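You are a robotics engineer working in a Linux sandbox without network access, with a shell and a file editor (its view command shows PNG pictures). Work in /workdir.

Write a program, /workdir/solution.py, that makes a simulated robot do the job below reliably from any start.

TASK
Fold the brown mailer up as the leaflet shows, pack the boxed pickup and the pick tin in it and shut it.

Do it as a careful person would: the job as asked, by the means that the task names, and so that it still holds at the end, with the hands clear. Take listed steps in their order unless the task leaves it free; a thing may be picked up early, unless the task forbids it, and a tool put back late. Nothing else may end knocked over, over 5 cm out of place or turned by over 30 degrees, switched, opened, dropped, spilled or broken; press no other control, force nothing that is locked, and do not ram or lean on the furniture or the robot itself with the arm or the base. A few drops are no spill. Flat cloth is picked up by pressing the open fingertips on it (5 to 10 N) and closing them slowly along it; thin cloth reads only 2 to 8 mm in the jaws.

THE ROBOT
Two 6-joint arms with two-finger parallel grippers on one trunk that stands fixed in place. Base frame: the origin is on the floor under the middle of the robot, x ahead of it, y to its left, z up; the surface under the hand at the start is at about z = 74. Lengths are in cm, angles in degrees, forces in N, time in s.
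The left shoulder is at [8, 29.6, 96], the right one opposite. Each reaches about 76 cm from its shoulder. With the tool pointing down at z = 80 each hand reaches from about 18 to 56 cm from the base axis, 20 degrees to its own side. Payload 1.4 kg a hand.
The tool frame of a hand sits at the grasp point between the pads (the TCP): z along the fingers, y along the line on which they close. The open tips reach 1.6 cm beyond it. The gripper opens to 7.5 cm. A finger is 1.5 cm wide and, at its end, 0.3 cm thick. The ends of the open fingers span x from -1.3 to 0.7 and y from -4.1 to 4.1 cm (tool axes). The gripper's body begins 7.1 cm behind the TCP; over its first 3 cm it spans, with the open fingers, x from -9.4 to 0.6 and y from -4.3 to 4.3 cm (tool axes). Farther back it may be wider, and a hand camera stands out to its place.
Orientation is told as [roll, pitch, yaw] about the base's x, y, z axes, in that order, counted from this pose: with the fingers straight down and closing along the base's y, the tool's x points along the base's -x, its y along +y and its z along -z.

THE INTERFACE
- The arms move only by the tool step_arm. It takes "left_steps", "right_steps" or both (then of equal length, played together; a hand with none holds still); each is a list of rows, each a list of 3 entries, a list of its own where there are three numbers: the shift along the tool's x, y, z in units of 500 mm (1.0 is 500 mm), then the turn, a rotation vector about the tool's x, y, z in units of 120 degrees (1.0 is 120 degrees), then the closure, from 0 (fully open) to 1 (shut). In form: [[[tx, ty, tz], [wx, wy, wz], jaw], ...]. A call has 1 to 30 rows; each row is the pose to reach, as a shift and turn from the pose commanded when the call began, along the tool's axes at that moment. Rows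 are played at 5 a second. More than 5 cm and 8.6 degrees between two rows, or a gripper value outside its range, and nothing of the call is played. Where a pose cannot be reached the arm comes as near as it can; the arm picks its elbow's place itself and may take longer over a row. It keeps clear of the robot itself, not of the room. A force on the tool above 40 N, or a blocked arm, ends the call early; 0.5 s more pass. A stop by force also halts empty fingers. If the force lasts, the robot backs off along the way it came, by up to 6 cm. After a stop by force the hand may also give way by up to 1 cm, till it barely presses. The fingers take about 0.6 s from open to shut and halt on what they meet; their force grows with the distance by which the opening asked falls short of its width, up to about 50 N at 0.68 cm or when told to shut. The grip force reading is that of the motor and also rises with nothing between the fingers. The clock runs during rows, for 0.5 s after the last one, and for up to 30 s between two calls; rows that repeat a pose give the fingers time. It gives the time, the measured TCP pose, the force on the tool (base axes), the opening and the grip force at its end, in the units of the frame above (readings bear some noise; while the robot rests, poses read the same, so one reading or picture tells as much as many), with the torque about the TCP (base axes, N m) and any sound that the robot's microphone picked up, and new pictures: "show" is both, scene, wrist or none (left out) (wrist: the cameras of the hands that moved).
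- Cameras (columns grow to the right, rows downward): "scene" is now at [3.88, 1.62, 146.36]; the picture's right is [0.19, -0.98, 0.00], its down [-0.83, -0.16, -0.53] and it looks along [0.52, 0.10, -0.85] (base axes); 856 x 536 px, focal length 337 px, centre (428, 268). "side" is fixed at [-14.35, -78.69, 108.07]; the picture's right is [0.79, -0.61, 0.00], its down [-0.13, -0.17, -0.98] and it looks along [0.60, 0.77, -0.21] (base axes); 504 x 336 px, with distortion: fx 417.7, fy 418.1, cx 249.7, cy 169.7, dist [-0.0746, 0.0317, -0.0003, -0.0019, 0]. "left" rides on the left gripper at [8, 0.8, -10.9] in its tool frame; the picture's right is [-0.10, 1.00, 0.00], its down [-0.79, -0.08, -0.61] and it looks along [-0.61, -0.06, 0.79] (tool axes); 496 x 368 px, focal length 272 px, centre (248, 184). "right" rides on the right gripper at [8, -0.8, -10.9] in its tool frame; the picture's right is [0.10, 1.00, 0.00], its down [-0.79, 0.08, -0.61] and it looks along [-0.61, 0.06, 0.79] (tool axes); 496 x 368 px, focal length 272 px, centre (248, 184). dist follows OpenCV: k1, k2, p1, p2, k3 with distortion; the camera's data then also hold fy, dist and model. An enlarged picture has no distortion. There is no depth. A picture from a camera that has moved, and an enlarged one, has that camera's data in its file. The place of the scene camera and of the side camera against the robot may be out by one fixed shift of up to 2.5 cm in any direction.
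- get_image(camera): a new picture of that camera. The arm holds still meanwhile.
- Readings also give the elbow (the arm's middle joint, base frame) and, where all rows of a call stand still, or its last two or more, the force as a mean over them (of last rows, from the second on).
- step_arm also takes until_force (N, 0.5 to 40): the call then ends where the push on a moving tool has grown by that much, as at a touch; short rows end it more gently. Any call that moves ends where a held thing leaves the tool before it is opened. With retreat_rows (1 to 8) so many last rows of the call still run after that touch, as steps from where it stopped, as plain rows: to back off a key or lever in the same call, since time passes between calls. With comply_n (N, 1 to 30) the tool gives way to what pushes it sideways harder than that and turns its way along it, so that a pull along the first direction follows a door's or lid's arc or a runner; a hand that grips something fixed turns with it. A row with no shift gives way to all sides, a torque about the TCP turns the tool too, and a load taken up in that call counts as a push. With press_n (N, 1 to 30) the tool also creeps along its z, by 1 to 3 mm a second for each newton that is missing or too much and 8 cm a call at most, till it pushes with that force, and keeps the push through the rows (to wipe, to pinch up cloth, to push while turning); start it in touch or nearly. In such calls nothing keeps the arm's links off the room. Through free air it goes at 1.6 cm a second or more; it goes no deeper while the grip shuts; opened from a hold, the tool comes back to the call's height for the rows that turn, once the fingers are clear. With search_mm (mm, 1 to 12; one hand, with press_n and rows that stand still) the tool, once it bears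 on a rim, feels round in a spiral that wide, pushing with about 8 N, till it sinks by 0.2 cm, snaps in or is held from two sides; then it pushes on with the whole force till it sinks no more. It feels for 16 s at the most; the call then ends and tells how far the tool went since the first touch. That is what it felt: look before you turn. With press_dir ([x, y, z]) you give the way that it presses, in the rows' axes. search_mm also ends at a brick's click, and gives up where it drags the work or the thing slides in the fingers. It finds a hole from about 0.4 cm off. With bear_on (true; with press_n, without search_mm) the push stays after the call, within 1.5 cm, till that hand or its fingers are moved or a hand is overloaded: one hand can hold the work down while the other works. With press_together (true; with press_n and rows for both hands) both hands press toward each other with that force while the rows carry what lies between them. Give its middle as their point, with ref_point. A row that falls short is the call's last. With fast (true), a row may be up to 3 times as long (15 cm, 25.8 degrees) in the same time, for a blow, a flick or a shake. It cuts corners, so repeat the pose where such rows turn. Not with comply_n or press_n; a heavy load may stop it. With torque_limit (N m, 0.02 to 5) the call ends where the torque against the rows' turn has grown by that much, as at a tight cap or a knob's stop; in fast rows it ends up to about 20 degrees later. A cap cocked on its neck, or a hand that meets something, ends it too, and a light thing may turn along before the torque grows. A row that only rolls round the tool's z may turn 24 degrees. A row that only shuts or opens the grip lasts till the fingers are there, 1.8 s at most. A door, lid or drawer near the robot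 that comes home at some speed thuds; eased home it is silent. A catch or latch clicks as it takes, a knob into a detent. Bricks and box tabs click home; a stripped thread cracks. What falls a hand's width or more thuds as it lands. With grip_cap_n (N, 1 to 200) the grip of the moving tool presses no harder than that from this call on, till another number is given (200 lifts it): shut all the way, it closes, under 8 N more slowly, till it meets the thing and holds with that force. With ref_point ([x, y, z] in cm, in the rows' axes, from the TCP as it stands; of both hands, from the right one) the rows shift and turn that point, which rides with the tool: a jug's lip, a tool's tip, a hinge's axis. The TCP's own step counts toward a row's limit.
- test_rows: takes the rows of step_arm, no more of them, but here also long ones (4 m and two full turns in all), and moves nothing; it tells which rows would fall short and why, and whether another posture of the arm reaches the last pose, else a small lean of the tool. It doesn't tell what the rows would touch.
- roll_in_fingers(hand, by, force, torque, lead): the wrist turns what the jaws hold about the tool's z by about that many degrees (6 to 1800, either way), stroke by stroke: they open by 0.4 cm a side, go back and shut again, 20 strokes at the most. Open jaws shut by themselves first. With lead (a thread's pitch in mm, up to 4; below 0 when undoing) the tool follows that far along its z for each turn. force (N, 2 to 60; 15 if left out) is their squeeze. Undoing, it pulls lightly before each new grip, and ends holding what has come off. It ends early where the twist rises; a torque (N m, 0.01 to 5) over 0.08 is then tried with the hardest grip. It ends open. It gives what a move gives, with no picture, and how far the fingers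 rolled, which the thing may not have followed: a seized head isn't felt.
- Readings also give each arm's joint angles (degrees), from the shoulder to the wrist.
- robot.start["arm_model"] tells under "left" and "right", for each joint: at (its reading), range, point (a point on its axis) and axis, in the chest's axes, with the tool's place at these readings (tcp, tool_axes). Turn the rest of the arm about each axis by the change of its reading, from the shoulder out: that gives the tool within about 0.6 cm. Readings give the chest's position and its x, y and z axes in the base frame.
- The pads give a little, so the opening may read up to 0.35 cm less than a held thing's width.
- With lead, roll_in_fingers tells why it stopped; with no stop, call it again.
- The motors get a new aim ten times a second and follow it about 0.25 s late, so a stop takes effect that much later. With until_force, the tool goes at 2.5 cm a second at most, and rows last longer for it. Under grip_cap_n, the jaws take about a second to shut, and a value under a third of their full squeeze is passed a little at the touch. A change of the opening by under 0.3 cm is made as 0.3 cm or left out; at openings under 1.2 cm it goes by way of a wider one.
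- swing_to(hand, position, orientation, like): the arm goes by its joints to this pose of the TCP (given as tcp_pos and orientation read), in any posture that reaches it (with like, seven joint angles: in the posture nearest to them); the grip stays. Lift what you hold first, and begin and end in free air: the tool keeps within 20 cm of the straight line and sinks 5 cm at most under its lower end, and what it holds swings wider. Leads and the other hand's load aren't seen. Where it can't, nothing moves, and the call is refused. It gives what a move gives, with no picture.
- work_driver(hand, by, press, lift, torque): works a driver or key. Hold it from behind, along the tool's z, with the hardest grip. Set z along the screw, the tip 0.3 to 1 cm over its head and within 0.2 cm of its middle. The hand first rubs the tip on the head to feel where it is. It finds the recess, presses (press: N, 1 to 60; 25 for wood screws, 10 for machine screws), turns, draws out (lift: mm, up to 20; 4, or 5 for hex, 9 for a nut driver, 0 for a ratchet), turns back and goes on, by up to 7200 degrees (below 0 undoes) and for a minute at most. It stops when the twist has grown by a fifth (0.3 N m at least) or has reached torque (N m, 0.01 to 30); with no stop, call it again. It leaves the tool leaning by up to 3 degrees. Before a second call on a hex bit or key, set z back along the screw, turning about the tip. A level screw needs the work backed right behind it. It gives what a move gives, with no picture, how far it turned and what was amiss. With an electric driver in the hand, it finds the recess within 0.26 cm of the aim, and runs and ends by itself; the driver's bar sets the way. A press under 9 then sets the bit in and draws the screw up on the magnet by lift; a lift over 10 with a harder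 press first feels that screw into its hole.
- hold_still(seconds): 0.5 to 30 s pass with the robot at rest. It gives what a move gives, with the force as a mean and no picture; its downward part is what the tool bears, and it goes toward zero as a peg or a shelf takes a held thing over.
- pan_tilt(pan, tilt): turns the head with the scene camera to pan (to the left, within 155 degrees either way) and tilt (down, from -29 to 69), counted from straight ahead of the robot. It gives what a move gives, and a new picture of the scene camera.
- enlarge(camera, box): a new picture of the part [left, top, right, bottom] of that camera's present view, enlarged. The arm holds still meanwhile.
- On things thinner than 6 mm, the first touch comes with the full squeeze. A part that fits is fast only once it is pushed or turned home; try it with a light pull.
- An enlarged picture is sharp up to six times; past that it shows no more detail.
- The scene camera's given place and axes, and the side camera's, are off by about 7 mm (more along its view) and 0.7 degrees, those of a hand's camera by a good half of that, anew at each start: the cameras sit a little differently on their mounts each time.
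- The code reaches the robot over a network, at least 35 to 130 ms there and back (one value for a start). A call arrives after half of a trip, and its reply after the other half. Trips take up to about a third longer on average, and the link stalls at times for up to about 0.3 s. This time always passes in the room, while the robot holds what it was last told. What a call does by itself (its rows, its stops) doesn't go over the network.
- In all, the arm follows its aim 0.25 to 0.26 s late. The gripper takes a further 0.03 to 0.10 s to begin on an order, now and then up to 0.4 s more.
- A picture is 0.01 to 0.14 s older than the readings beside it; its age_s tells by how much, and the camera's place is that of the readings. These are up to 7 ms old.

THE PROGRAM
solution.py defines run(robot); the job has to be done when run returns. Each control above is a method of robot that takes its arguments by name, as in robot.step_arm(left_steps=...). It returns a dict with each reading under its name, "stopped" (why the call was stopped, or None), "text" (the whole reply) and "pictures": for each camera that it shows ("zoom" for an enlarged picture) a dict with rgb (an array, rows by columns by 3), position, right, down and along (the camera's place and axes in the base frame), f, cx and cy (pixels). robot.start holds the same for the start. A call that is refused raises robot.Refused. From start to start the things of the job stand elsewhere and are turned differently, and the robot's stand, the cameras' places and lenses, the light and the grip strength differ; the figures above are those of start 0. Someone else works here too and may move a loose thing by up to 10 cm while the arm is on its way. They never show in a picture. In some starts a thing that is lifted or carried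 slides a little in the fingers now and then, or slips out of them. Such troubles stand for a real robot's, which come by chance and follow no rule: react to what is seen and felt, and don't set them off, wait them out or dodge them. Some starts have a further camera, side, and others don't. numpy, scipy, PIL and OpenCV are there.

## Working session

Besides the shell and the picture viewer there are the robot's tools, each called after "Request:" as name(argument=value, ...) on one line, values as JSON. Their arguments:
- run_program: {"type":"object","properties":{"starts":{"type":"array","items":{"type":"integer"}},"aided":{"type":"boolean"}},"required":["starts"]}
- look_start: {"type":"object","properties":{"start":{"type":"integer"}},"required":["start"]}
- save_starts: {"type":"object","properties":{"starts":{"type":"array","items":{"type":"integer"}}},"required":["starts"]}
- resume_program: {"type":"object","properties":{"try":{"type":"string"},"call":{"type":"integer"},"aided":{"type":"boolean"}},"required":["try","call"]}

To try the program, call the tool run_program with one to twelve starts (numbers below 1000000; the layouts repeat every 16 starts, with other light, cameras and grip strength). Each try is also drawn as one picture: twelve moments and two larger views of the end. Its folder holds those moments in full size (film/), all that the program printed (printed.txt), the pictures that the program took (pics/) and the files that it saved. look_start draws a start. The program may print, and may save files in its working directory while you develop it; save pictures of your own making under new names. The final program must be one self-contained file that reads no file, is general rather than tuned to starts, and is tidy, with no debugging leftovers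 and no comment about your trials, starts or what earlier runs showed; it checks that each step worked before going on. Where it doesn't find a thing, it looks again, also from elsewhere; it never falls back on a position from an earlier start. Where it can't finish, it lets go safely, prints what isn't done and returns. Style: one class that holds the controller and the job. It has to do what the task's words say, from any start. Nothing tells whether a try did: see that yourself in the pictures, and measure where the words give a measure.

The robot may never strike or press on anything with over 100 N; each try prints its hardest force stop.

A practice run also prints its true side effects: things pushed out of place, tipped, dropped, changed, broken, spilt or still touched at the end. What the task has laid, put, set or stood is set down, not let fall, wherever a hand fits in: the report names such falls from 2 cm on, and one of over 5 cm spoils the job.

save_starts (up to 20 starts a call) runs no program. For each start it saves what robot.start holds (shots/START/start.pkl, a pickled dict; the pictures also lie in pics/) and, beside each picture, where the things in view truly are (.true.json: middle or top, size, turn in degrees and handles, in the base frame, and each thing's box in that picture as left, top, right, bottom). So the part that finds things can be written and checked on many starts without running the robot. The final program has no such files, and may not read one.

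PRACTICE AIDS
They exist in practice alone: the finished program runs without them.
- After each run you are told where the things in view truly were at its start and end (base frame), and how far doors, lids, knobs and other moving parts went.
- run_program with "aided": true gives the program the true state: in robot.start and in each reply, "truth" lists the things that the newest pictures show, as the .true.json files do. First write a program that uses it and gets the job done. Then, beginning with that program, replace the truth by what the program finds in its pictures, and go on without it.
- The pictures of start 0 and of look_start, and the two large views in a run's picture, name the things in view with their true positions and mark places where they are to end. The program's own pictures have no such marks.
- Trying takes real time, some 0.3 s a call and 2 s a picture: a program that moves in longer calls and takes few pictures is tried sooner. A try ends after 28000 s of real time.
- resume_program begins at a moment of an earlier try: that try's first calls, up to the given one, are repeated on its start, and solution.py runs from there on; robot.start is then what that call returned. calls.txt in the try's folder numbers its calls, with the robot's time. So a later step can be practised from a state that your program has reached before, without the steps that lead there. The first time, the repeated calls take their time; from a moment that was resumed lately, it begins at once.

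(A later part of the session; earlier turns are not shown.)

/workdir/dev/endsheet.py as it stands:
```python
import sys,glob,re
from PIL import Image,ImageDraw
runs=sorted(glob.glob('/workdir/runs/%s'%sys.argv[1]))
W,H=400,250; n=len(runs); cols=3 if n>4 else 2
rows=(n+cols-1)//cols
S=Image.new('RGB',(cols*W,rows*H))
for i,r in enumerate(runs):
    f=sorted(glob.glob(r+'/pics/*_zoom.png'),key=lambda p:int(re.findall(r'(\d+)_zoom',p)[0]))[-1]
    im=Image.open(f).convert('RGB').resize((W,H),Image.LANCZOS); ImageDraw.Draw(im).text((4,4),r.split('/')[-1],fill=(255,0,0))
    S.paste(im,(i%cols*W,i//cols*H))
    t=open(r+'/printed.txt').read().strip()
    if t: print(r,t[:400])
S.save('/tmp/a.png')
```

Request:
run_program(starts=[51,52,53,54,55,56])

```text
start 51: the program ran to its end; ended at 1132 s after 653 calls; force stops 0; side effects: none; picture: runs/134_start51/film.png
truly, at the start (base frame, cm): brown mailer middle [41.4, -0.9, 74.1], turned 144.0 degrees; boxed pickup middle [34.7, 31.3, 75.3], turned 119.0 degrees; brown mailer inside top [41.2, -1.2, 74.3], turned 144.0 degrees; pick tin middle [52.1, -25.8, 74.8], turned -124.0 degrees; brown mailer right front ear middle [37.4, 13.1, 74.1], turned to -0.0 degrees (shut 90.0, open 0.0); brown mailer right wall top middle [28.0, 8.9, 74.1], turned to 0.0 degrees (shut 90.0, open 0.0); brown mailer right outer wall middle [31.0, 6.6, 74.1], turned to -0.0 degrees (shut 90.0, open 0.0); brown mailer right inner wall middle [25.0, 11.1, 74.1], turned to 0.0 degrees (shut 90.0, open 0.0); brown mailer front wall middle [46.7, 6.4, 74.1], turned to 0.0 degrees (shut 90.0, open 0.0); brown mailer right back ear middle [26.8, -1.4, 74.1], turned to 0.0 degrees (shut 90.0, open 0.0); brown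 mailer back wall middle [36.0, -8.3, 74.1], turned to -0.0 degrees (shut 90.0, open 0.0); brown mailer left front ear middle [56.0, -0.4, 74.1], turned to -0.0 degrees (shut 90.0, open 0.0); brown mailer right lid wing middle [22.1, -9.1, 74.1], turned to 0.0 degrees (shut 90.0, open 0.0); brown mailer left outer wall middle [51.7, -8.4, 74.1], turned to -0.0 degrees (shut 90.0, open 0.0); brown mailer tuck flap middle [25.7, -22.4, 74.1], turned to -0.0 degrees (shut 90.0, open 0.0); brown mailer left lid wing middle [39.5, -21.8, 74.1], turned to 0.0 degrees (shut 90.0, open 0.0)
truly, at the end (base frame, cm): brown mailer middle [39.2, -0.4, 74.1], turned -88.0 degrees; brown mailer inside top [39.6, -0.4, 74.3], turned -88.0 degrees; pick tin middle [39.3, -3.9, 75.1], turned -118.0 degrees; brown mailer right wall top middle [39.6, -9.4, 81.1], turned to 89.7 degrees (shut 90.0, open 0.0); brown mailer left wall top middle [38.9, 8.6, 81.1], turned to 90.3 degrees (shut 90.0, open 0.0); brown mailer right front ear middle [36.4, -9.5, 77.5], turned to 89.5 degrees (shut 90.0, open 0.0); brown mailer right outer wall middle [39.6, -9.7, 77.6], turned to 89.6 degrees (shut 90.0, open 0.0); brown mailer right lid wing middle [39.7, -8.3, 78.3], turned to 96.5 degrees (shut 90.0, open 0.0); brown mailer left outer wall middle [38.9, 9.0, 77.6], turned to 89.6 degrees (shut 90.0, open 0.0); brown mailer right inner wall middle [39.6, -9.0, 77.7], turned to 89.7 degrees (shut 90.0, open 0.0); brown mailer left front ear middle [35.7, 8.5, 77.5], turned to 89.5 degrees (shut 90.0, open 0.0); brown mailer left lid wing middle [39.1, 7.3, 78.3], turned to 102.7 degrees (shut 90.0, open 0.0); brown mailer left inner wall middle [38.9, 8.3, 77.7], turned to 89.1 degrees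 (shut 90.0, open 0.0); brown mailer right back ear middle [42.7, -9.3, 77.4], turned to 89.5 degrees (shut 90.0, open 0.0); brown mailer left back ear middle [42.0, 8.8, 77.4], turned to 89.5 degrees (shut 90.0, open 0.0); brown mailer lid middle [39.3, -0.4, 80.8], turned to 91.4 degrees (shut 90.0, open 0.0)
truly, parts that move: brown mailer right front ear turns from 90 (shut) to 0 (open) degrees: -0 at the start, -70.7 to 152.4 on the way, 89.5 at the end; brown mailer right wall top turns from 90 (shut) to 0 (open) degrees: 0 at the start, 0 to 99.4 on the way, 89.7 at the end; brown mailer right outer wall turns from 90 (shut) to 0 (open) degrees: -0 at the start, -0 to 90.4 on the way, 89.6 at the end; brown mailer right inner wall turns from 90 (shut) to 0 (open) degrees: 0 at the start, 0 to 109.4 on the way, 89.7 at the end; brown mailer front wall turns from 90 (shut) to 0 (open) degrees: 0 at the start, 0 to 158.8 on the way, 89.4 at the end; brown mailer right back ear turns from 90 (shut) to 0 (open) degrees: 0 at the start, -52.4 to 161.2 on the way, 89.5 at the end; brown mailer back wall turns from 90 (shut) to 0 (open) degrees: -0 at the start, -0.1 to 154.5 on the way, 91 at the end; brown mailer left front ear turns from 90 (shut) to 0 (open) degrees: -0 at the start, -70.7 to 160.8 on the way, 89.5 at the end

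start 52: the program ran to its end; ended at 1128 s after 641 calls; force stops 0; side effects: none; picture: runs/134_start52/film.png
truly, at the start (base frame, cm): brown mailer middle [35.8, -19.8, 74.1], turned 153.0 degrees; boxed pickup middle [36.8, 29.0, 75.3], turned 112.0 degrees; brown mailer inside top [35.7, -20.1, 74.3], turned 153.0 degrees; pick tin middle [49.5, -46.8, 74.8], turned -29.0 degrees; brown mailer back wall middle [31.8, -27.9, 74.1], turned to -0.0 degrees (shut 90.0, open 0.0); brown mailer left back ear middle [42.1, -32.9, 74.1], turned to 0.0 degrees (shut 90.0, open 0.0); brown mailer left lid wing middle [37.4, -40.7, 74.1], turned to 0.0 degrees (shut 90.0, open 0.0); brown mailer lid middle [27.7, -35.9, 74.1], turned to -0.0 degrees (shut 90.0, open 0.0); brown mailer left outer wall middle [47.3, -25.5, 74.1], turned to -0.0 degrees (shut 90.0, open 0.0); brown mailer tuck flap middle [23.9, -43.5, 74.1], turned to -0.0 degrees (shut 90.0, open 0.0); brown mailer left wall top middle [50.7, -27.2, 74.1], turned to 0.0 degrees (shut 90.0, open 0.0); brown mailer right back ear middle [21.5, -22.6, 74.1], turned to -0.0 degrees (shut 90.0, open 0.0); brown mailer right lid wing middle [18.1, -31.0, 74.1], turned to 0.0 degrees (shut 90.0, open 0.0); brown mailer left inner wall middle [54.0, -28.9, 74.1], turned to 0.0 degrees (shut 90.0, open 0.0); brown mailer left front ear middle [50.2, -16.9, 74.1], turned to -0.0 degrees (shut 90.0, open 0.0); brown mailer front wall middle [39.9, -11.7, 74.1], turned to 0.0 degrees (shut 90.0, open 0.0)
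truly, at the end (base frame, cm): brown mailer middle [40.2, -0.7, 74.1], turned -92.0 degrees; boxed pickup middle [39.9, 2.7, 75.6], turned 179.0 degrees; brown mailer inside top [40.6, -0.7, 74.3], turned -92.0 degrees; pick tin middle [39.4, -4.2, 75.1], turned -1.0 degrees; brown mailer right wall top middle [40.0, -9.7, 81.0], turned to 90.4 degrees (shut 90.0, open 0.0); brown mailer left wall top middle [40.5, 8.3, 81.0], turned to 90.6 degrees (shut 90.0, open 0.0); brown mailer right outer wall middle [40.0, -10.1, 77.6], turned to 89.6 degrees (shut 90.0, open 0.0); brown mailer right front ear middle [36.8, -9.7, 77.5], turned to 89.5 degrees (shut 90.0, open 0.0); brown mailer right inner wall middle [40.0, -9.4, 77.7], turned to 89.0 degrees (shut 90.0, open 0.0); brown mailer right lid wing middle [40.2, -8.4, 78.3], turned to 102.7 degrees (shut 90.0, open 0.0); brown mailer left outer wall middle [40.5, 8.6, 77.6], turned to 89.6 degrees (shut 90.0, open 0.0); brown mailer right back ear middle [43.0, -9.8, 77.4], turned to 89.5 degrees (shut 90.0, open 0.0); brown mailer left front ear middle [37.3, 8.4, 77.5], turned to 89.5 degrees (shut 90.0, open 0.0); brown mailer left lid wing middle [40.6, 7.0, 78.3], turned to 99.3 degrees (shut 90.0, open 0.0); brown mailer left inner wall middle [40.4, 7.9, 77.6], turned to 88.8 degrees (shut 90.0, open 0.0); brown mailer left back ear middle [43.5, 8.2, 77.4], turned to 89.5 degrees (shut 90.0, open 0.0)
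truly, parts that move: brown mailer back wall turns from 90 (shut) to 0 (open) degrees: -0 at the start, -0.1 to 154 on the way, 91 at the end; brown mailer left back ear turns from 90 (shut) to 0 (open) degrees: 0 at the start, -50.6 to 153.5 on the way, 89.5 at the end; brown mailer left lid wing turns from 90 (shut) to 0 (open) degrees: 0 at the start, -1.1 to 166.5 on the way, 99.3 at the end; brown mailer lid turns from 90 (shut) to 0 (open) degrees: -0 at the start, -2.5 to 91.5 on the way, 91.4 at the end; brown mailer left outer wall turns from 90 (shut) to 0 (open) degrees: -0 at the start, -0.6 to 90.4 on the way, 89.6 at the end; brown mailer tuck flap turns from 90 (shut) to 0 (open) degrees: -0 at the start, -0.1 to 126 on the way, 88.2 at the end; brown mailer left wall top turns from 90 (shut) to 0 (open) degrees: 0 at the start, -0.4 to 99.4 on the way, 90.6 at the end; brown mailer right back ear turns from 90 (shut) to 0 (open) degrees: -0 at the start, -50.6 to 157.4 on the way, 89.5 at the end

start 53: the program ran to its end; ended at 1065 s after 573 calls; force stops 0; side effects: none; picture: runs/134_start53/film.png
truly, at the start (base frame, cm): brown mailer middle [45.9, -4.2, 74.1], turned -112.0 degrees; boxed pickup middle [37.8, 30.5, 75.3], turned 118.0 degrees; brown mailer inside top [46.3, -4.3, 74.3], turned -112.0 degrees; pick tin middle [44.9, -31.8, 74.8], turned 54.0 degrees; brown mailer right front ear middle [33.3, -11.5, 74.1], turned to -0.0 degrees (shut 90.0, open 0.0); brown mailer right outer wall middle [41.1, -16.1, 74.1], turned to -0.0 degrees (shut 90.0, open 0.0); brown mailer right wall top middle [39.7, -19.6, 74.1], turned to 0.0 degrees (shut 90.0, open 0.0); brown mailer front wall middle [37.5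, -0.8, 74.1], turned to 0.0 degrees (shut 90.0, open 0.0); brown mailer right inner wall middle [38.4, -23.0, 74.1], turned to 0.0 degrees (shut 90.0, open 0.0); brown mailer left front ear middle [41.8, 9.8, 74.1], turned to -0.0 degrees (shut 90.0, open 0.0); brown mailer right back ear middle [49.9, -18.2, 74.1], turned to 0.0 degrees (shut 90.0, open 0.0); brown mailer left outer wall middle [50.6, 7.7, 74.1], turned to -0.0 degrees (shut 90.0, open 0.0); brown mailer back wall middle [54.4, -7.6, 74.1], turned to -0.0 degrees (shut 90.0, open 0.0); brown mailer left wall top middle [52.0, 11.2, 74.1], turned to 0.0 degrees (shut 90.0, open 0.0); brown mailer left inner wall middle [53.4, 14.7, 74.1], turned to 0.0 degrees (shut 90.0, open 0.0); brown mailer right lid wing middle [58.6, -20.9, 74.1], turned to 0.0 degrees (shut 90.0, open 0.0)
truly, at the end (base frame, cm): brown mailer middle [38.3, 0.3, 74.1], turned -87.0 degrees; boxed pickup middle [37.9, 3.6, 75.6], turned -176.0 degrees; brown mailer inside top [38.7, 0.3, 74.3], turned -87.0 degrees; pick tin middle [38.2, -3.1, 75.1], turned 65.0 degrees; brown mailer right wall top middle [38.8, -8.7, 81.1], turned to 89.4 degrees (shut 90.0, open 0.0); brown mailer left wall top middle [37.8, 9.3, 81.1], turned to 89.9 degrees (shut 90.0, open 0.0); brown mailer right front ear middle [35.7, -8.8, 77.5], turned to 89.5 degrees (shut 90.0, open 0.0); brown mailer right outer wall middle [38.9, -9.0, 77.6], turned to 89.6 degrees (shut 90.0, open 0.0); brown mailer left outer wall middle [37.8, 9.7, 77.6], turned to 89.6 degrees (shut 90.0, open 0.0); brown mailer right lid wing middle [38.9, -7.6, 78.3], turned to 95.0 degrees (shut 90.0, open 0.0); brown mailer right inner wall middle [38.8, -8.3, 77.7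], turned to 90.0 degrees (shut 90.0, open 0.0); brown mailer left lid wing middle [38.0, 8.0, 78.3], turned to 102.1 degrees (shut 90.0, open 0.0); brown mailer left front ear middle [34.7, 9.1, 77.5], turned to 89.5 degrees (shut 90.0, open 0.0); brown mailer left inner wall middle [37.8, 9.0, 77.7], turned to 89.5 degrees (shut 90.0, open 0.0); brown mailer left back ear middle [40.9, 9.5, 77.4], turned to 89.5 degrees (shut 90.0, open 0.0); brown mailer right back ear middle [41.9, -8.5, 77.4], turned to 89.5 degrees (shut 90.0, open 0.0)
truly, parts that move: brown mailer right front ear turns from 90 (shut) to 0 (open) degrees: -0 at the start, -64 to 153.6 on the way, 89.5 at the end; brown mailer right outer wall turns from 90 (shut) to 0 (open) degrees: -0 at the start, -0 to 90.4 on the way, 89.6 at the end; brown mailer right wall top turns from 90 (shut) to 0 (open) degrees: 0 at the start, 0 to 98.9 on the way, 89.4 at the end; brown mailer front wall turns from 90 (shut) to 0 (open) degrees: 0 at the start, 0 to 156.7 on the way, 89.4 at the end; brown mailer right inner wall turns from 90 (shut) to 0 (open) degrees: 0 at the start, 0 to 109.5 on the way, 90 at the end; brown mailer left front ear turns from 90 (shut) to 0 (open) degrees: -0 at the start, -64 to 157.4 on the way, 89.5 at the end; brown mailer right back ear turns from 90 (shut) to 0 (open) degrees: 0 at the start, -70.8 to 155.5 on the way, 89.5 at the end; brown mailer left outer wall turns from 90 (shut) to 0 (open) degrees: -0 at the start, -1 to 90.4 on the way, 89.6 at the end

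start 54: the program ran to its end; ended at 1077 s after 599 calls; force stops 0; side effects: none; picture: runs/134_start54/film.png
truly, at the start (base frame, cm): brown mailer middle [34.3, -7.1, 74.1], turned -124.0 degrees; boxed pickup middle [59.0, 22.6, 75.3], turned -107.0 degrees; brown mailer inside top [34.6, -7.3, 74.3], turned -124.0 degrees; pick tin middle [31.5, -38.5, 74.8], turned -53.0 degrees; brown mailer right back ear middle [35.2, -21.7, 74.1], turned to 0.0 degrees (shut 90.0, open 0.0); brown mailer right outer wall middle [27.1, -17.7, 74.1], turned to -0.0 degrees (shut 90.0, open 0.0); brown mailer right wall top middle [25.0, -20.8, 74.1], turned to 0.0 degrees (shut 90.0, open 0.0); brown mailer right lid wing middle [43.1, -26.2, 74.1], turned to 0.0 degrees (shut 90.0, open 0.0); brown mailer back wall middle [41.8, -12.3, 74.1], turned to -0.0 degrees (shut 90.0, open 0.0); brown mailer right inner wall middle [22.9, -23.9, 74.1], turned to 0.0 degrees (shut 90.0, open 0.0); brown mailer lid middle [49.2, -17.3, 74.1], turned to -0.0 degrees (shut 90.0, open 0.0); brown mailer right front ear middle [20.4, -11.6, 74.1], turned to -0.0 degrees (shut 90.0, open 0.0); brown mailer front wall middle [26.8, -2.0, 74.1], turned to 0.0 degrees (shut 90.0, open 0.0); brown mailer tuck flap middle [56.3, -22.1, 74.1], turned to -0.0 degrees (shut 90.0, open 0.0); brown mailer left back ear middle [48.2, -2.6, 74.1], turned to 0.0 degrees (shut 90.0, open 0.0); brown mailer left lid wing middle [55.3, -8.4, 74.1], turned to 0.0 degrees (shut 90.0, open 0.0)
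truly, at the end (base frame, cm): brown mailer middle [37.9, -0.2, 74.1], turned -88.0 degrees; boxed pickup middle [37.9, 3.2, 75.6], turned 2.0 degrees; brown mailer inside top [38.3, -0.2, 74.3], turned -88.0 degrees; pick tin middle [38.0, -3.8, 75.1], turned 8.0 degrees; brown mailer right wall top middle [38.2, -9.2, 81.1], turned to 90.1 degrees (shut 90.0, open 0.0); brown mailer left wall top middle [37.6, 8.8, 81.1], turned to 89.6 degrees (shut 90.0, open 0.0); brown mailer right outer wall middle [38.2, -9.5, 77.6], turned to 89.6 degrees (shut 90.0, open 0.0); brown mailer right front ear middle [35.0, -9.3, 77.5], turned to 89.5 degrees (shut 90.0, open 0.0); brown mailer right lid wing middle [38.2, -8.1, 78.4], turned to 96.9 degrees (shut 90.0, open 0.0); brown mailer left outer wall middle [37.6, 9.2, 77.6], turned to 89.6 degrees (shut 90.0, open 0.0); brown mailer left front ear middle [34.4, 8.7, 77.5], turned to 89.5 degrees (shut 90.0, open 0.0); brown mailer right inner wall middle [38.1, -8.8, 77.7], turned to 89.3 degrees (shut 90.0, open 0.0); brown mailer left lid wing middle [37.8, 7.5, 78.4], turned to 102.7 degrees (shut 90.0, open 0.0); brown mailer left inner wall middle [37.6, 8.5, 77.7], turned to 89.8 degrees (shut 90.0, open 0.0); brown mailer right back ear middle [41.2, -9.1, 77.4], turned to 89.5 degrees (shut 90.0, open 0.0); brown mailer left back ear middle [40.7, 8.9, 77.4], turned to 89.5 degrees (shut 90.0, open 0.0)
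truly, parts that move: brown mailer right back ear turns from 90 (shut) to 0 (open) degrees: 0 at the start, -57.6 to 159.1 on the way, 89.5 at the end; brown mailer right outer wall turns from 90 (shut) to 0 (open) degrees: -0 at the start, -0 to 90.3 on the way, 89.6 at the end; brown mailer right wall top turns from 90 (shut) to 0 (open) degrees: 0 at the start, 0 to 99.3 on the way, 90.1 at the end; brown mailer right lid wing turns from 90 (shut) to 0 (open) degrees: 0 at the start, -22.8 to 162.6 on the way, 96.9 at the end; brown mailer back wall turns from 90 (shut) to 0 (open) degrees: -0 at the start, -0.1 to 156 on the way, 90.9 at the end; brown mailer right inner wall turns from 90 (shut) to 0 (open) degrees: 0 at the start, -0.1 to 109.5 on the way, 89.3 at the end; brown mailer lid turns from 90 (shut) to 0 (open) degrees: -0 at the start, -2.8 to 91.5 on the way, 90.5 at the end; brown mailer right front ear turns from 90 (shut) to 0 (open) degrees: -0 at the start, -76.4 to 156.2 on the way, 89.5 at the end

start 55: the program ran to its end; ended at 1073 s after 574 calls; force stops 0; side effects: none; picture: runs/134_start55/film.png
truly, at the start (base frame, cm): brown mailer middle [26.5, -15.4, 74.1], turned -92.0 degrees; boxed pickup middle [43.0, 15.1, 75.3], turned 26.0 degrees; brown mailer inside top [26.9, -15.5, 74.3], turned -92.0 degrees; pick tin middle [44.8, -45.2, 74.8], turned -157.0 degrees; brown mailer right inner wall middle [25.7, -35.7, 74.1], turned to 0.0 degrees (shut 90.0, open 0.0); brown mailer right wall top middle [25.8, -32.0, 74.1], turned to 0.0 degrees (shut 90.0, open 0.0); brown mailer right outer wall middle [26.0, -28.2, 74.1], turned to -0.0 degrees (shut 90.0, open 0.0); brown mailer right front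 ear middle [17.1, -26.6, 74.1], turned to -0.0 degrees (shut 90.0, open 0.0); brown mailer left inner wall middle [27.4, 4.8, 74.1], turned to 0.0 degrees (shut 90.0, open 0.0); brown mailer right back ear middle [35.0, -27.3, 74.1], turned to 0.0 degrees (shut 90.0, open 0.0); brown mailer left wall top middle [27.2, 1.1, 74.1], turned to 0.0 degrees (shut 90.0, open 0.0); brown mailer left outer wall middle [27.0, -2.7, 74.1], turned to -0.0 degrees (shut 90.0, open 0.0)
truly, at the end (base frame, cm): brown mailer middle [39.0, -0.3, 74.1], turned -90.0 degrees; boxed pickup middle [38.8, 3.3, 75.6], turned 0.0 degrees; brown mailer inside top [39.4, -0.3, 74.3], turned -90.0 degrees; pick tin middle [38.8, -3.6, 75.1], turned -135.0 degrees; brown mailer left wall top middle [38.9, 8.7, 81.1], turned to 90.2 degrees (shut 90.0, open 0.0); brown mailer right wall top middle [39.1, -9.3, 81.1], turned to 89.9 degrees (shut 90.0, open 0.0); brown mailer left outer wall middle [38.9, 9.1, 77.6], turned to 89.6 degrees (shut 90.0, open 0.0); brown mailer right outer wall middle [39.1, -9.6, 77.6], turned to 89.6 degrees (shut 90.0, open 0.0); brown mailer left front ear middle [35.8, 8.7, 77.5], turned to 89.5 degrees (shut 90.0, open 0.0); brown mailer right front ear middle [35.9, -9.3, 77.5], turned to 89.5 degrees (shut 90.0, open 0.0); brown mailer left lid wing middle [39.1, 7.7, 78.3], turned to 95.1 degrees (shut 90.0, open 0.0); brown mailer right lid wing middle [39.2, -8.2, 78.3], turned to 95.9 degrees (shut 90.0, open 0.0); brown mailer left inner wall middle [38.9, 8.4, 77.7], turned to 89.2 degrees (shut 90.0, open 0.0); brown mailer right inner wall middle [39.1, -8.9, 77.7], turned to 89.5 degrees (shut 90.0, open 0.0); brown mailer left back ear middle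 [42.0, 8.8, 77.4], turned to 89.5 degrees (shut 90.0, open 0.0); brown mailer right back ear middle [42.2, -9.3, 77.4], turned to 89.5 degrees (shut 90.0, open 0.0)
truly, parts that move: brown mailer right inner wall turns from 90 (shut) to 0 (open) degrees: 0 at the start, 0 to 109.4 on the way, 89.5 at the end; brown mailer right wall top turns from 90 (shut) to 0 (open) degrees: 0 at the start, -0.4 to 99.1 on the way, 89.9 at the end; brown mailer right outer wall turns from 90 (shut) to 0 (open) degrees: -0 at the start, -0.7 to 90.4 on the way, 89.6 at the end; brown mailer right front ear turns from 90 (shut) to 0 (open) degrees: -0 at the start, -57.5 to 156.2 on the way, 89.5 at the end; brown mailer left inner wall turns from 90 (shut) to 0 (open) degrees: 0 at the start, 0 to 109.2 on the way, 89.2 at the end; brown mailer right back ear turns from 90 (shut) to 0 (open) degrees: 0 at the start, -48.7 to 149.6 on the way, 89.5 at the end; brown mailer left wall top turns from 90 (shut) to 0 (open) degrees: 0 at the start, 0 to 99.4 on the way, 90.2 at the end; brown mailer left outer wall turns from 90 (shut) to 0 (open) degrees: -0 at the start, -0 to 90.3 on the way, 89.6 at the end

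start 56: the program ran to its end; ended at 1040 s after 568 calls; force stops 0; side effects: none; picture: runs/134_start56/film.png
truly, at the start (base frame, cm): brown mailer middle [35.0, 3.6, 74.1], turned -77.0 degrees; boxed pickup middle [48.4, 48.4, 75.3], turned -43.0 degrees; brown mailer inside top [35.4, 3.7, 74.3], turned -77.0 degrees; pick tin middle [40.9, -35.8, 74.8], turned 62.0 degrees; brown mailer right front ear middle [28.8, -9.5, 74.1], turned to -0.0 degrees (shut 90.0, open 0.0); brown mailer right outer wall middle [37.8, -8.8, 74.1], turned to -0.0 degrees (shut 90.0, open 0.0); brown mailer left inner wall middle [30.6, 23.5, 74.1], turned to 0.0 degrees (shut 90.0, open 0.0); brown mailer left wall top middle [31.4, 19.8, 74.1], turned to 0.0 degrees (shut 90.0, open 0.0); brown mailer right wall top middle [38.6, -12.5, 74.1], turned to 0.0 degrees (shut 90.0, open 0.0); brown mailer left outer wall middle [32.2, 16.1, 74.1], turned to -0.0 degrees (shut 90.0, open 0.0); brown mailer right inner wall middle [39.5, -16.2, 74.1], turned to 0.0 degrees (shut 90.0, open 0.0); brown mailer left back ear middle [41.2, 16.8, 74.1], turned to 0.0 degrees (shut 90.0, open 0.0); brown mailer front wall middle [26.2, 1.7, 74.1], turned to 0.0 degrees (shut 90.0, open 0.0); brown mailer right back ear middle [46.3, -5.6, 74.1], turned to 0.0 degrees (shut 90.0, open 0.0); brown mailer left front ear middle [23.7, 12.9, 74.1], turned to -0.0 degrees (shut 90.0, open 0.0); brown mailer left lid wing middle [50.2, 18.1, 74.1], turned to 0.0 degrees (shut 90.0, open 0.0)
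truly, at the end (base frame, cm): brown mailer middle [38.8, -1.5, 74.1], turned -91.0 degrees; boxed pickup middle [39.1, 1.9, 75.6], turned -1.0 degrees; brown mailer inside top [39.2, -1.5, 74.3], turned -91.0 degrees; pick tin middle [38.9, -4.9, 75.1], turned 68.0 degrees; brown mailer right wall top middle [38.7, -10.6, 81.1], turned to 89.9 degrees (shut 90.0, open 0.0); brown mailer left wall top middle [39.0, 7.5, 81.0], turned to 91.1 degrees (shut 90.0, open 0.0); brown mailer right outer wall middle [38.7, -10.9, 77.6], turned to 89.6 degrees (shut 90.0, open 0.0); brown mailer left outer wall middle [39.0, 7.8, 77.6], turned to 89.6 degrees (shut 90.0, open 0.0); brown mailer right front ear middle [35.5, -10.5, 77.5], turned to 89.5 degrees (shut 90.0, open 0.0); brown mailer left front ear middle [35.8, 7.5, 77.5], turned to 89.5 degrees (shut 90.0, open 0.0); brown mailer right lid wing middle [38.9, -9.3, 78.3], turned to 99.7 degrees (shut 90.0, open 0.0); brown mailer right inner wall middle [38.7, -10.2, 77.7], turned to 89.5 degrees (shut 90.0, open 0.0); brown mailer left lid wing middle [39.1, 6.1, 78.3], turned to 102.7 degrees (shut 90.0, open 0.0); brown mailer left inner wall middle [39.0, 7.1, 77.6], turned to 88.3 degrees (shut 90.0, open 0.0); brown mailer left back ear middle [42.0, 7.4, 77.4], turned to 89.5 degrees (shut 90.0, open 0.0); brown mailer right back ear middle [41.8, -10.6, 77.4], turned to 89.5 degrees (shut 90.0, open 0.0)
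truly, parts that move: brown mailer right front ear turns from 90 (shut) to 0 (open) degrees: -0 at the start, -71.5 to 157.7 on the way, 89.5 at the end; brown mailer right outer wall turns from 90 (shut) to 0 (open) degrees: -0 at the start, -0 to 90.4 on the way, 89.6 at the end; brown mailer left inner wall turns from 90 (shut) to 0 (open) degrees: 0 at the start, 0 to 109.8 on the way, 88.3 at the end; brown mailer left wall top turns from 90 (shut) to 0 (open) degrees: 0 at the start, -0.5 to 99.2 on the way, 91.1 at the end; brown mailer right wall top turns from 90 (shut) to 0 (open) degrees: 0 at the start, 0 to 99.3 on the way, 89.9 at the end; brown mailer left outer wall turns from 90 (shut) to 0 (open) degrees: -0 at the start, -0.8 to 90.4 on the way, 89.6 at the end; brown mailer right inner wall turns from 90 (shut) to 0 (open) degrees: 0 at the start, -0.1 to 110 on the way, 89.5 at the end; brown mailer left back ear turns from 90 (shut) to 0 (open) degrees: 0 at the start, -54.1 to 152.5 on the way, 89.5 at the end
```

```bash
cd /workdir; for d in runs/134_*; do echo $d; cat $d/printed.txt | head -5; done; python3 dev/endsheet.py '134_*'
```

```text
runs/134_start51
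runs/134_start52
runs/134_start53
runs/134_start54
runs/134_start55
runs/134_start56
```

View /tmp/a.png

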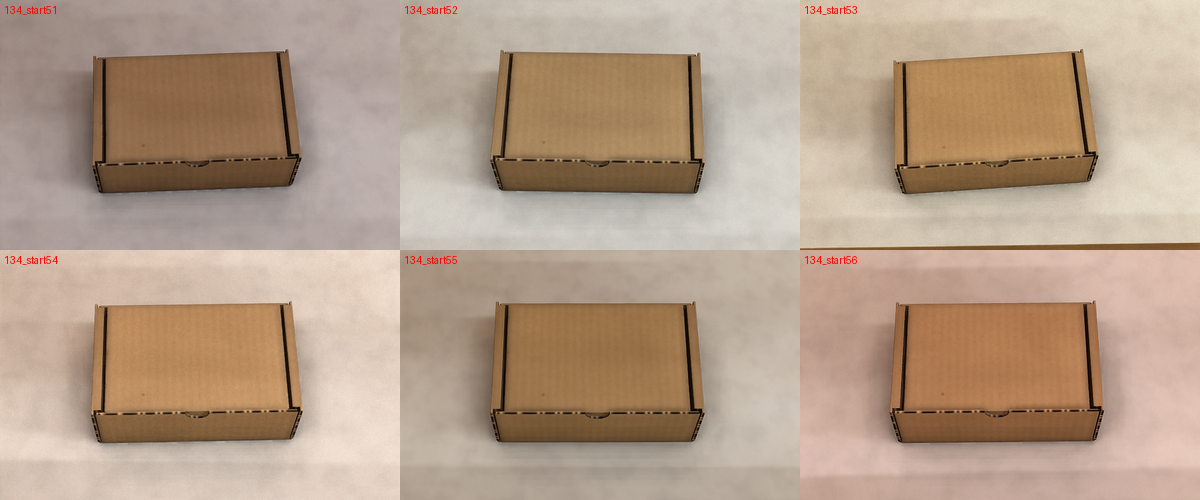

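```bash
cd /workdir && ls runs/134_start51/film runs/134_start51 | head -40; ls runs/134_start51/pics | grep png | tail -30
```

```text
runs/134_start51:
calls.txt
film
film.png
pics
printed.txt
solution.py

runs/134_start51/film:
00_0s.png
01_41s.png
02_73s.png
03_120s.png
04_176s.png
05_256s.png
06_382s.png
07_482s.png
08_600s.png
09_790s.png
10_939s.png
11_1132s.png
605_zoom.png
606_zoom.png
608_right.png
610_scene.png
613_left.png
617_zoom.png
623_zoom.png
625_right.png
627_left.png
628_zoom.png
630_zoom.png
648_zoom.png
651_right.png
653_left.png
655_zoom.png
666_zoom.png
669_right.png
671_left.png
673_zoom.png
683_zoom.png
685_right.png
687_left.png
689_zoom.png
697_zoom.png
699_right.png
701_left.png
702_zoom.png
705_left.png
706_zoom.png
708_right.png
```

View /workdir/runs/134_start51/film.png

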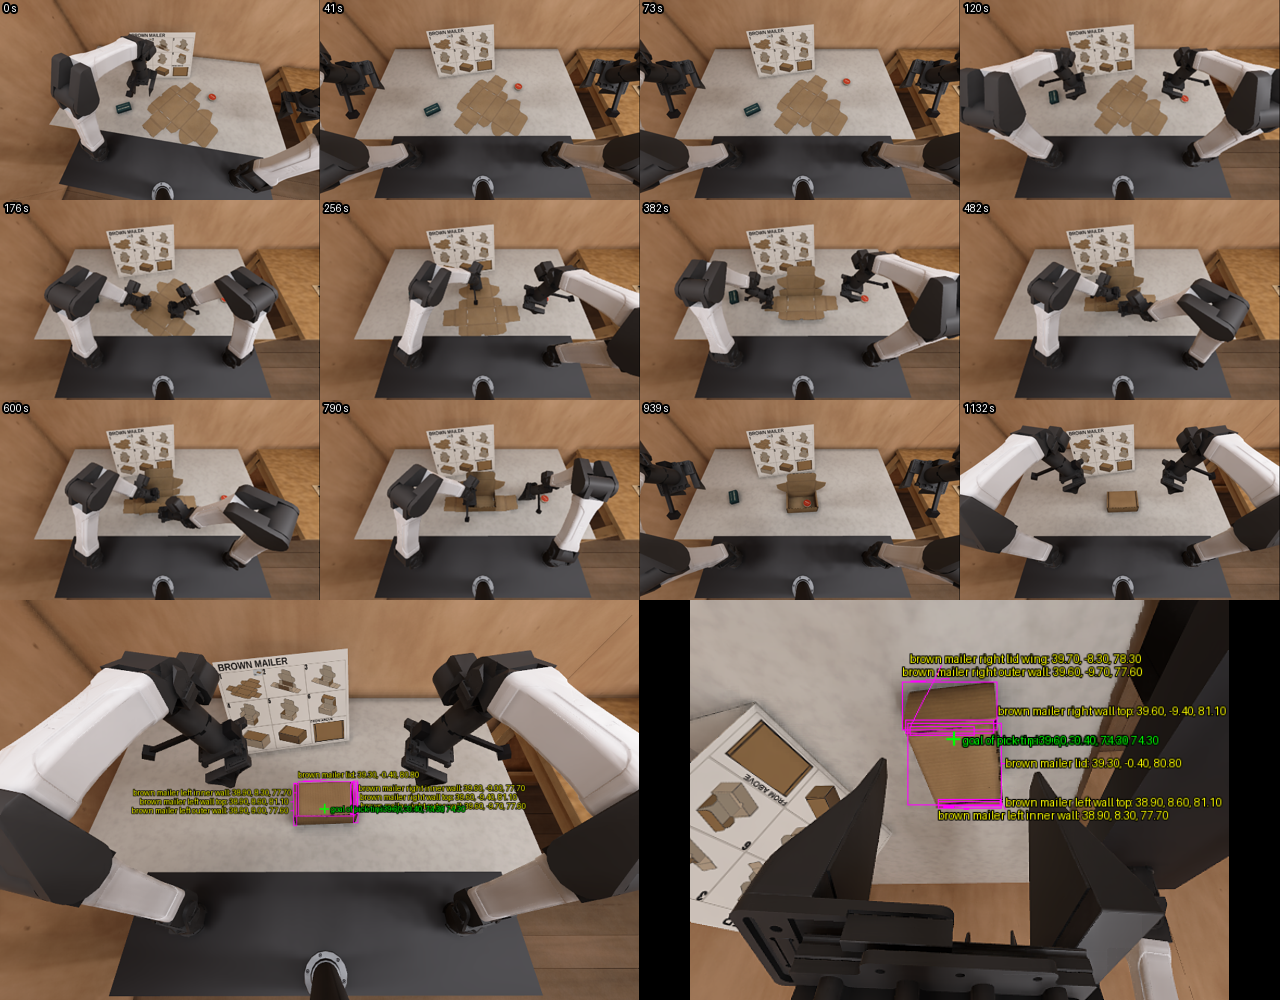

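```bash
cd /workdir && cat src/50_pack.py; python3 - <<'E'
from PIL import Image
ims=[Image.open(f'/workdir/runs/134_start51/pics/{n}_zoom.png').convert('RGB') for n in (623,628,648,697)]
W=400
s=Image.new('RGB',(W*4,380))
for i,m in enumerate(ims):
    m.thumbnail((W,380)); s.paste(m,(i*W,0))
s.save('/tmp/a.png')
E
```

```text
    # ------------------------------------------------------------------ packing

    def locate(self, hand):
        """Where a hand's item lies: by the scene camera, or else by the cameras of the hands."""
        self.stand_back()
        place = self.find_item(hand, self.scene_view())
        for spot in ((30, 40), (45, 35), (30, 15), (42, 5)):
            if place is None:
                self.go(hand, Way(vec(spot[0], -spot[1] * hand, TABLE + 26), SQUARE @ grip(hand, 90, 20, 0), OPEN, 4.5))
                place = self.find_item(hand, self.wrist_view(hand))
        if place is None:
            raise Unfinished(f'the {ITEM[hand].name} was not found')
        return place

    def on_item(self, hand, place):
        """The waypoint at which the open fingers stand round an item."""
        item = ITEM[hand]
        middle = vec(*place[:2], TABLE + place[3] + item.grip_height)
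        radial = atan2(*(middle - shoulder(hand))[1::-1])
        headings = place[2] + vec(0, 180) if item.length else radial + vec(0, 40, -40, 80, -80)
        headings = sorted(headings, key=lambda fin: abs(wrap(fin - radial)))
        options = [tool(fin, back, side) for side in (0, 7, -7, 14, -14) for back in (33, 20, 45) for fin in headings]
        axes = easiest(hand, [middle, middle + 8 * UP], options)
        higher = max(0, clearance(axes, OPEN) + 0.2 - item.grip_height)
        return Way(middle + higher * UP + item.nearer * unit(np.cross(axes[:, 1], -UP)), axes, OPEN, 1.5)

    def look_closely(self, hand, place):
        """An item's place as seen from just above it; from other sides too, if glare hides it."""
        way = self.on_item(hand, place)
        for swing, distance in ((0, 8), (25, 9), (-25, 9), (0, 15)):
            axes = turn(swing * UP) @ way.axes
            self.go(hand, Way(way.point + UP - distance * axes[:, 2], axes, OPEN, 4.5))
            seen = self.find_item(hand, self.wrist_view(hand))
            if seen is not None:
                return seen
        raise Upset('the item is gone')

    def pick_up(self, hand, place):
        """Take an item, with a look from just above it; returns the waypoint of the grip."""
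        for _ in range(4):
            place, before = self.look_closely(hand, place), place
            if np.linalg.norm(place[:2] - before[:2]) < 2.5:
                break
        way = self.on_item(hand, place)
        self.go(hand, shifted(way, UP - 4 * way.axes[:, 2], speed=3), way)
        self.go(hand, *[way._replace(gap=0)] * 3, grip_cap_n=15)
        if not self.holds_item(hand):
            raise Upset('the grip missed')
        self.carrying[hand] = way._replace(gap=0)
        return self.carrying[hand]

    def holds_item(self, hand):
        return abs(self.width(hand) - ITEM[hand].width + 0.1) < 0.5

    def set_down(self, hand, way):
        self.go(hand, shifted(way, 1.7 * UP, speed=1.5), way._replace(speed=0.5))
        self.carrying.clear()
        way = way._replace(gap=self.width(hand) + 0.8)
        self.go(hand, way, way, way, shifted(way, 3.5 * UP, speed=1.5))

    def put_back(self, hand):
        """Take an item that is still in the hand back to where it lay, unless it is down in the mailer."""
        here, start = self.here(hand), self.carrying[hand]
        if self.holds_item(hand) and not (np.abs(self.tip(hand)[0]) < (9, 5.6, 4.5)).all():
            self.go(hand, *[shifted(way, UP * (TABLE + 10.5 - way.point[2]), speed=2) for way in (here, start)])
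            self.set_down(hand, start)

    def leeway(self, hand):
        """For each cell of the map, how far an item there keeps from the sliding card and the working hands."""
        (origin, frame), yaw, card = self.frame(), self.state[PLACE][2], np.vstack(OUTLINE)
        middles = origin + frame @ MIDDLE, vec(*self.place_for(FOR_LID, self.lead)[:2], 0) + SQUARE @ MIDDLE
        zones = [np.vstack([middle + (card - MIDDLE) @ turn(UP * (yaw + twist)).T
                            for middle in middles for twist in np.linspace(0, wrap(-90 - yaw), 9)])]
        zones += [laid_out([*site.low, *card[:, :2]], worker, self.place_for(site, worker))
                  for *_, worker, site in self.stages()]
        return distance_to(filled(map(cells_of, zones))) - np.hypot(ITEM[hand].length, ITEM[hand].width) / 2 - 3

    def spot_aside(self, hand):
        """The best place for an item to wait, well on the table and in its hand's reach."""
        reach = np.linalg.norm((MAP - shoulder(hand))[..., :2], axis=2)
        safe = (self.support > 6) & (self.clearing > 9) & (reach < 55) & (MAP[..., 0] > 30)
        costs = np.linalg.norm(MAP[..., :2] - (42, -40 * hand), axis=2) + 10 * np.maximum(3 - self.leeway(hand), 0)
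        return MAP[safe][costs[safe].argmin()] if safe.any() else None

    def out_of_the_way(self, hand):
        spot, leeway = self.spot_aside(hand), self.leeway(hand)
        return spot is None or value_at(leeway, self.locate(hand)) > min(0, value_at(leeway, spot) - 3)

    def clear_table(self):
        for hand in NAME:
            self.achieve(f'set the {ITEM[hand].name} aside', lambda: self.out_of_the_way(hand), self.set_aside, hand)

    def set_aside(self, hand):
        spot = self.spot_aside(hand)
        held = self.pick_up(hand, self.locate(hand))
        aside = held._replace(point=spot + ITEM[hand].grip_height * UP, axes=tool(-20 * hand, backward(held.axes)))
        self.go(hand, shifted(held, CARRY * UP), shifted(aside, CARRY * UP, speed=2))
        self.set_down(hand, aside)

    def seen_inside(self, hand):
        """Whether a hand's item shows in the mailer."""
        origin, frame = self.frame()
        inside = [origin + frame @ (x, y, ITEM[hand].height) for x in (-7.5, 7.5) for y in (-4.5, 4.5)]
        for camera in (None, -hand):
            view = self.wrist_view(camera) if camera else self.mailer_view()
            window = filled([project(view, inside)], view['rgb'].shape[:2])
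            if window.any() and self.colours(view)[hand][window].mean() > 0.025:
                return True
        return False

    def pack(self, hand):
        """Carry an item low to the mailer's side, lift it in there, clear of the lid, and set it down."""
        item = ITEM[hand]
        held = self.pick_up(hand, self.locate(hand))
        axes, (x, y), height = grip(hand, 90, backward(held.axes), 0), item.berth, item.grip_height + CARD
        self.go(hand, shifted(held, CARRY * UP), self.at((20 * hand, -2, height + CARRY), axes, 0, 2),
                self.at((20 * hand, -2, height + 8.7), axes))
        self.fit(self.follow_mailer())
        self.go(hand, self.at((x, -2, height + 8.7), axes), self.at((x, y, height + 8.2), axes))
        self.set_down(hand, self.at((x, y, height), axes))
        self.go(hand, self.at((x, y - 2, 12), axes, self.gap[hand], 2))
```

View /tmp/a.png

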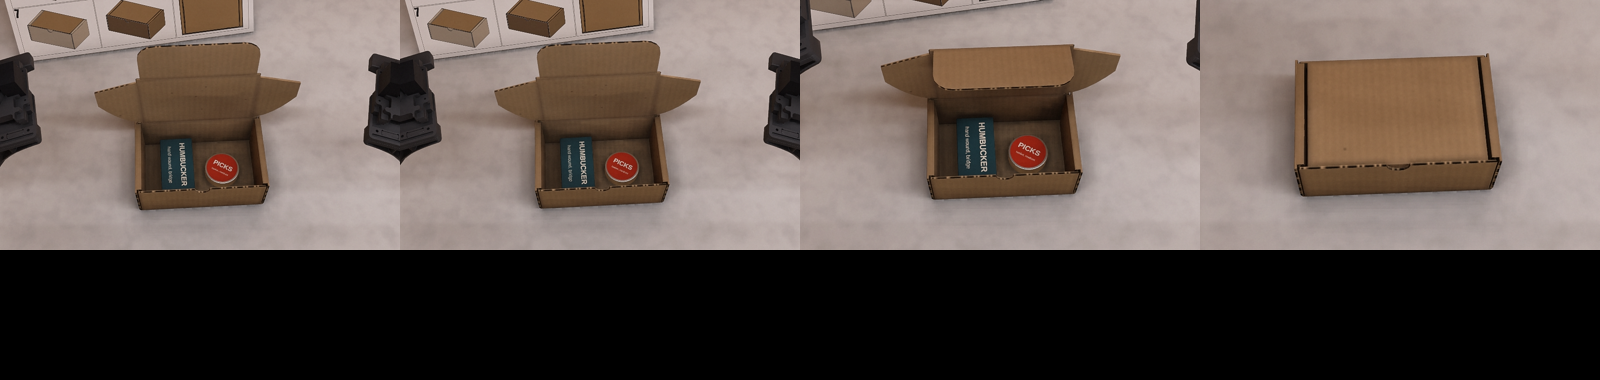

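```bash
cd /workdir && head -5 runs/134_start51/calls.txt; tail -3 runs/134_start51/calls.txt; grep -il "slip\|left the\|held thing" runs/12[12]_*/calls.txt runs/134_*/calls.txt; cat dev/replay.py; nproc
```

```text
1 2.3 s step_arm
2 3.4 s pan_tilt
3 3.9 s enlarge
4 6.3 s step_arm
5 7.4 s hold_still
651 1130.5 s enlarge
652 1131.6 s hold_still
653 1131.7 s get_image
"""Offline replay of an unaided try: its saved pictures in order, with ideal arms. replay(run, src) -> job"""
import glob,json,sys,re,pickle,copy,inspect
import numpy as np, cv2
def load_src(path):
    g={'__name__':'sol'}; exec(compile(open(path).read(),path,'exec'),g); return g
class Diverged(BaseException): pass
class Fake:
    class Refused(Exception): pass
    def __init__(s,run,g):
        s.g=g; s.run=run; fs=glob.glob(run+'/pics/*.png'); s.files=sorted([f for f in fs if not f.split('/')[-1].startswith('000')],key=lambda p:int(p.split('/')[-1].split('_')[0])); s.i=0
        s.mount={}; s.r={'stopped':None,'text':''}
        st=pickle.load(open('/workdir/shots/%d/start.pkl'%(int(re.findall(r'start(\d+)',run)[0])%16),'rb')); s.start=st; s.r.update({k:v for k,v in st.items() if k!='pictures'}); s.r['text']=''; s.r['stopped']=None
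        for n in('left','right'):
            p,A=s.pose(n); c=st['pictures'][n]; C=np.stack([c[k] for k in('right','down','along')],1); s.mount[n]=((np.array(c['position'])-p)@A,A.T@C)
    def pose(s,n):
        g=s.g; return np.array(s.r[n+'_tcp_pos'],float),g['Rotation'].from_euler('xyz',s.r[n+'_orientation'],degrees=True).as_matrix()@g['FINGERS_DOWN']
    def put(s,n,p,A):
        g=s.g; s.r[n+'_tcp_pos']=list(p); s.r[n+'_orientation']=list(g['Rotation'].from_matrix(A@g['FINGERS_DOWN'].T).as_euler('xyz',degrees=True))
        h=1 if n=='right' else -1; q,_=g['joints_of'](h,p,A); out=2+g['UPPER_ARM']*g['sin'](q[1]); s.r[n+'_elbow']=list(g['shoulder'](h)+np.array([out*g['cos'](q[0]),out*g['sin'](q[0]),g['UPPER_ARM']*g['cos'](q[1])]))
    def pic(s,kind):
        if s.i>=len(s.files): raise Diverged('out of pictures')
        f=s.files[s.i]
        if kind not in f.split('/')[-1]: raise Diverged('wanted %s, got %s in %s'%(kind,f,[x.function for x in inspect.stack()[3:9]]))
        s.i+=1; s.last=f.split('/')[-1][:-4]; c=json.load(open(f[:-3]+'json')); c['rgb']=cv2.imread(f)[...,::-1].copy()
        if kind in s.mount:
            C=np.stack([c[k] for k in('right','down','along')],1); e,M=s.mount[kind]; u,_,vt=np.linalg.svd(C@M.T); A=u@vt; s.put(kind,np.array(c['position'])-A@e,A)
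        return dict(s.r,pictures={kind:c})
    def enlarge(s,camera,box): return s.pic('zoom')
    def get_image(s,camera): return s.pic(camera)
    def pan_tilt(s,**k): return s.pic('scene')
    def hold_still(s,**k): return dict(s.r)
    def step_arm(s,**k):
        g=s.g; names=[x.function for x in inspect.stack(0)[:9]]
        for n,h in(('left',-1),('right',1)):
            if n+'_steps' in k:
                t,w,j=k[n+'_steps'][-1]; p,A=s.job.command[h]; s.put(n,p+A@np.array(t)*50,A@g['turn'](np.array(w)*120)); s.r[n+'_width']=(1-j)*7.5
                if j>.99 and ('pick_up' in names or h in s.job.carrying): s.r[n+'_width']=g['ITEM'][h].width-.1
                s.r[n+'_wrist_force']=[0,0,12]
        return dict(s.r,text='heard: click' if 'press_tabs' in names else '')
def short(n): return n if isinstance(n, str) else 'RL'[n[1] < 0] + ''.join(w[0] for w in n[0].split())
def replay(run,src=None,hook=None,quiet=False):
    run=glob.glob('/workdir/runs/'+run)[0]; g=load_src(src or run+'/solution.py'); rob=Fake(run,g); snaps=[]
    class J(g['MailerJob']):
        seen={}
        def find_angles(s,views,panels):
            snaps.append(dict(state=s.state.copy(),doubt=s.doubt.copy(),views=[dict(v) for v in views],panels=set(panels),support=s.support,clearing=s.clearing,last=rob.last,locked=set(s.locked)))
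            r=super().find_angles(views,panels); out=[]; snaps[-1]['after']=s.state.copy()
            for n in list(g['PANELS'])[1:]:
                if abs(s.angle(n)-s.seen.get(n,0))>2.5: out.append('%s=%.0f'%(short(n),s.angle(n))); s.seen[n]=s.angle(n)
            if not quiet: print(len(snaps)-1,rob.last,s.state[54:57].round(1),np.round(r,2),*out)
            return r
        def stages(s):
            for i,st in enumerate(super().stages(),1):
                if inspect.stack(0)[1].function=='run':
                    calls=[l.split()[0] for l in open(run+'/calls.txt') if l.split()[-1] in('enlarge','get_image','pan_tilt')]
                    pickle.dump({k:v for k,v in s.__dict__.items() if k not in('robot','reading')},open(run+'/ck_%d.pkl'%i,'wb')); print('CALL',calls[rob.i-1],file=open(run+'/ck_%d.txt'%i,'w'))
                yield st
    j=J(rob); rob.job=j
    try: j.run()
    except Diverged as e: print('diverged',e)
    print('pictures used',rob.i,'of',len(rob.files))
    return g,j,snaps
if __name__=='__main__':
    g,j,snaps=replay(sys.argv[1]); pickle.dump(snaps,open('/tmp/snaps_%s.pkl'%sys.argv[1],'wb'))
2
```

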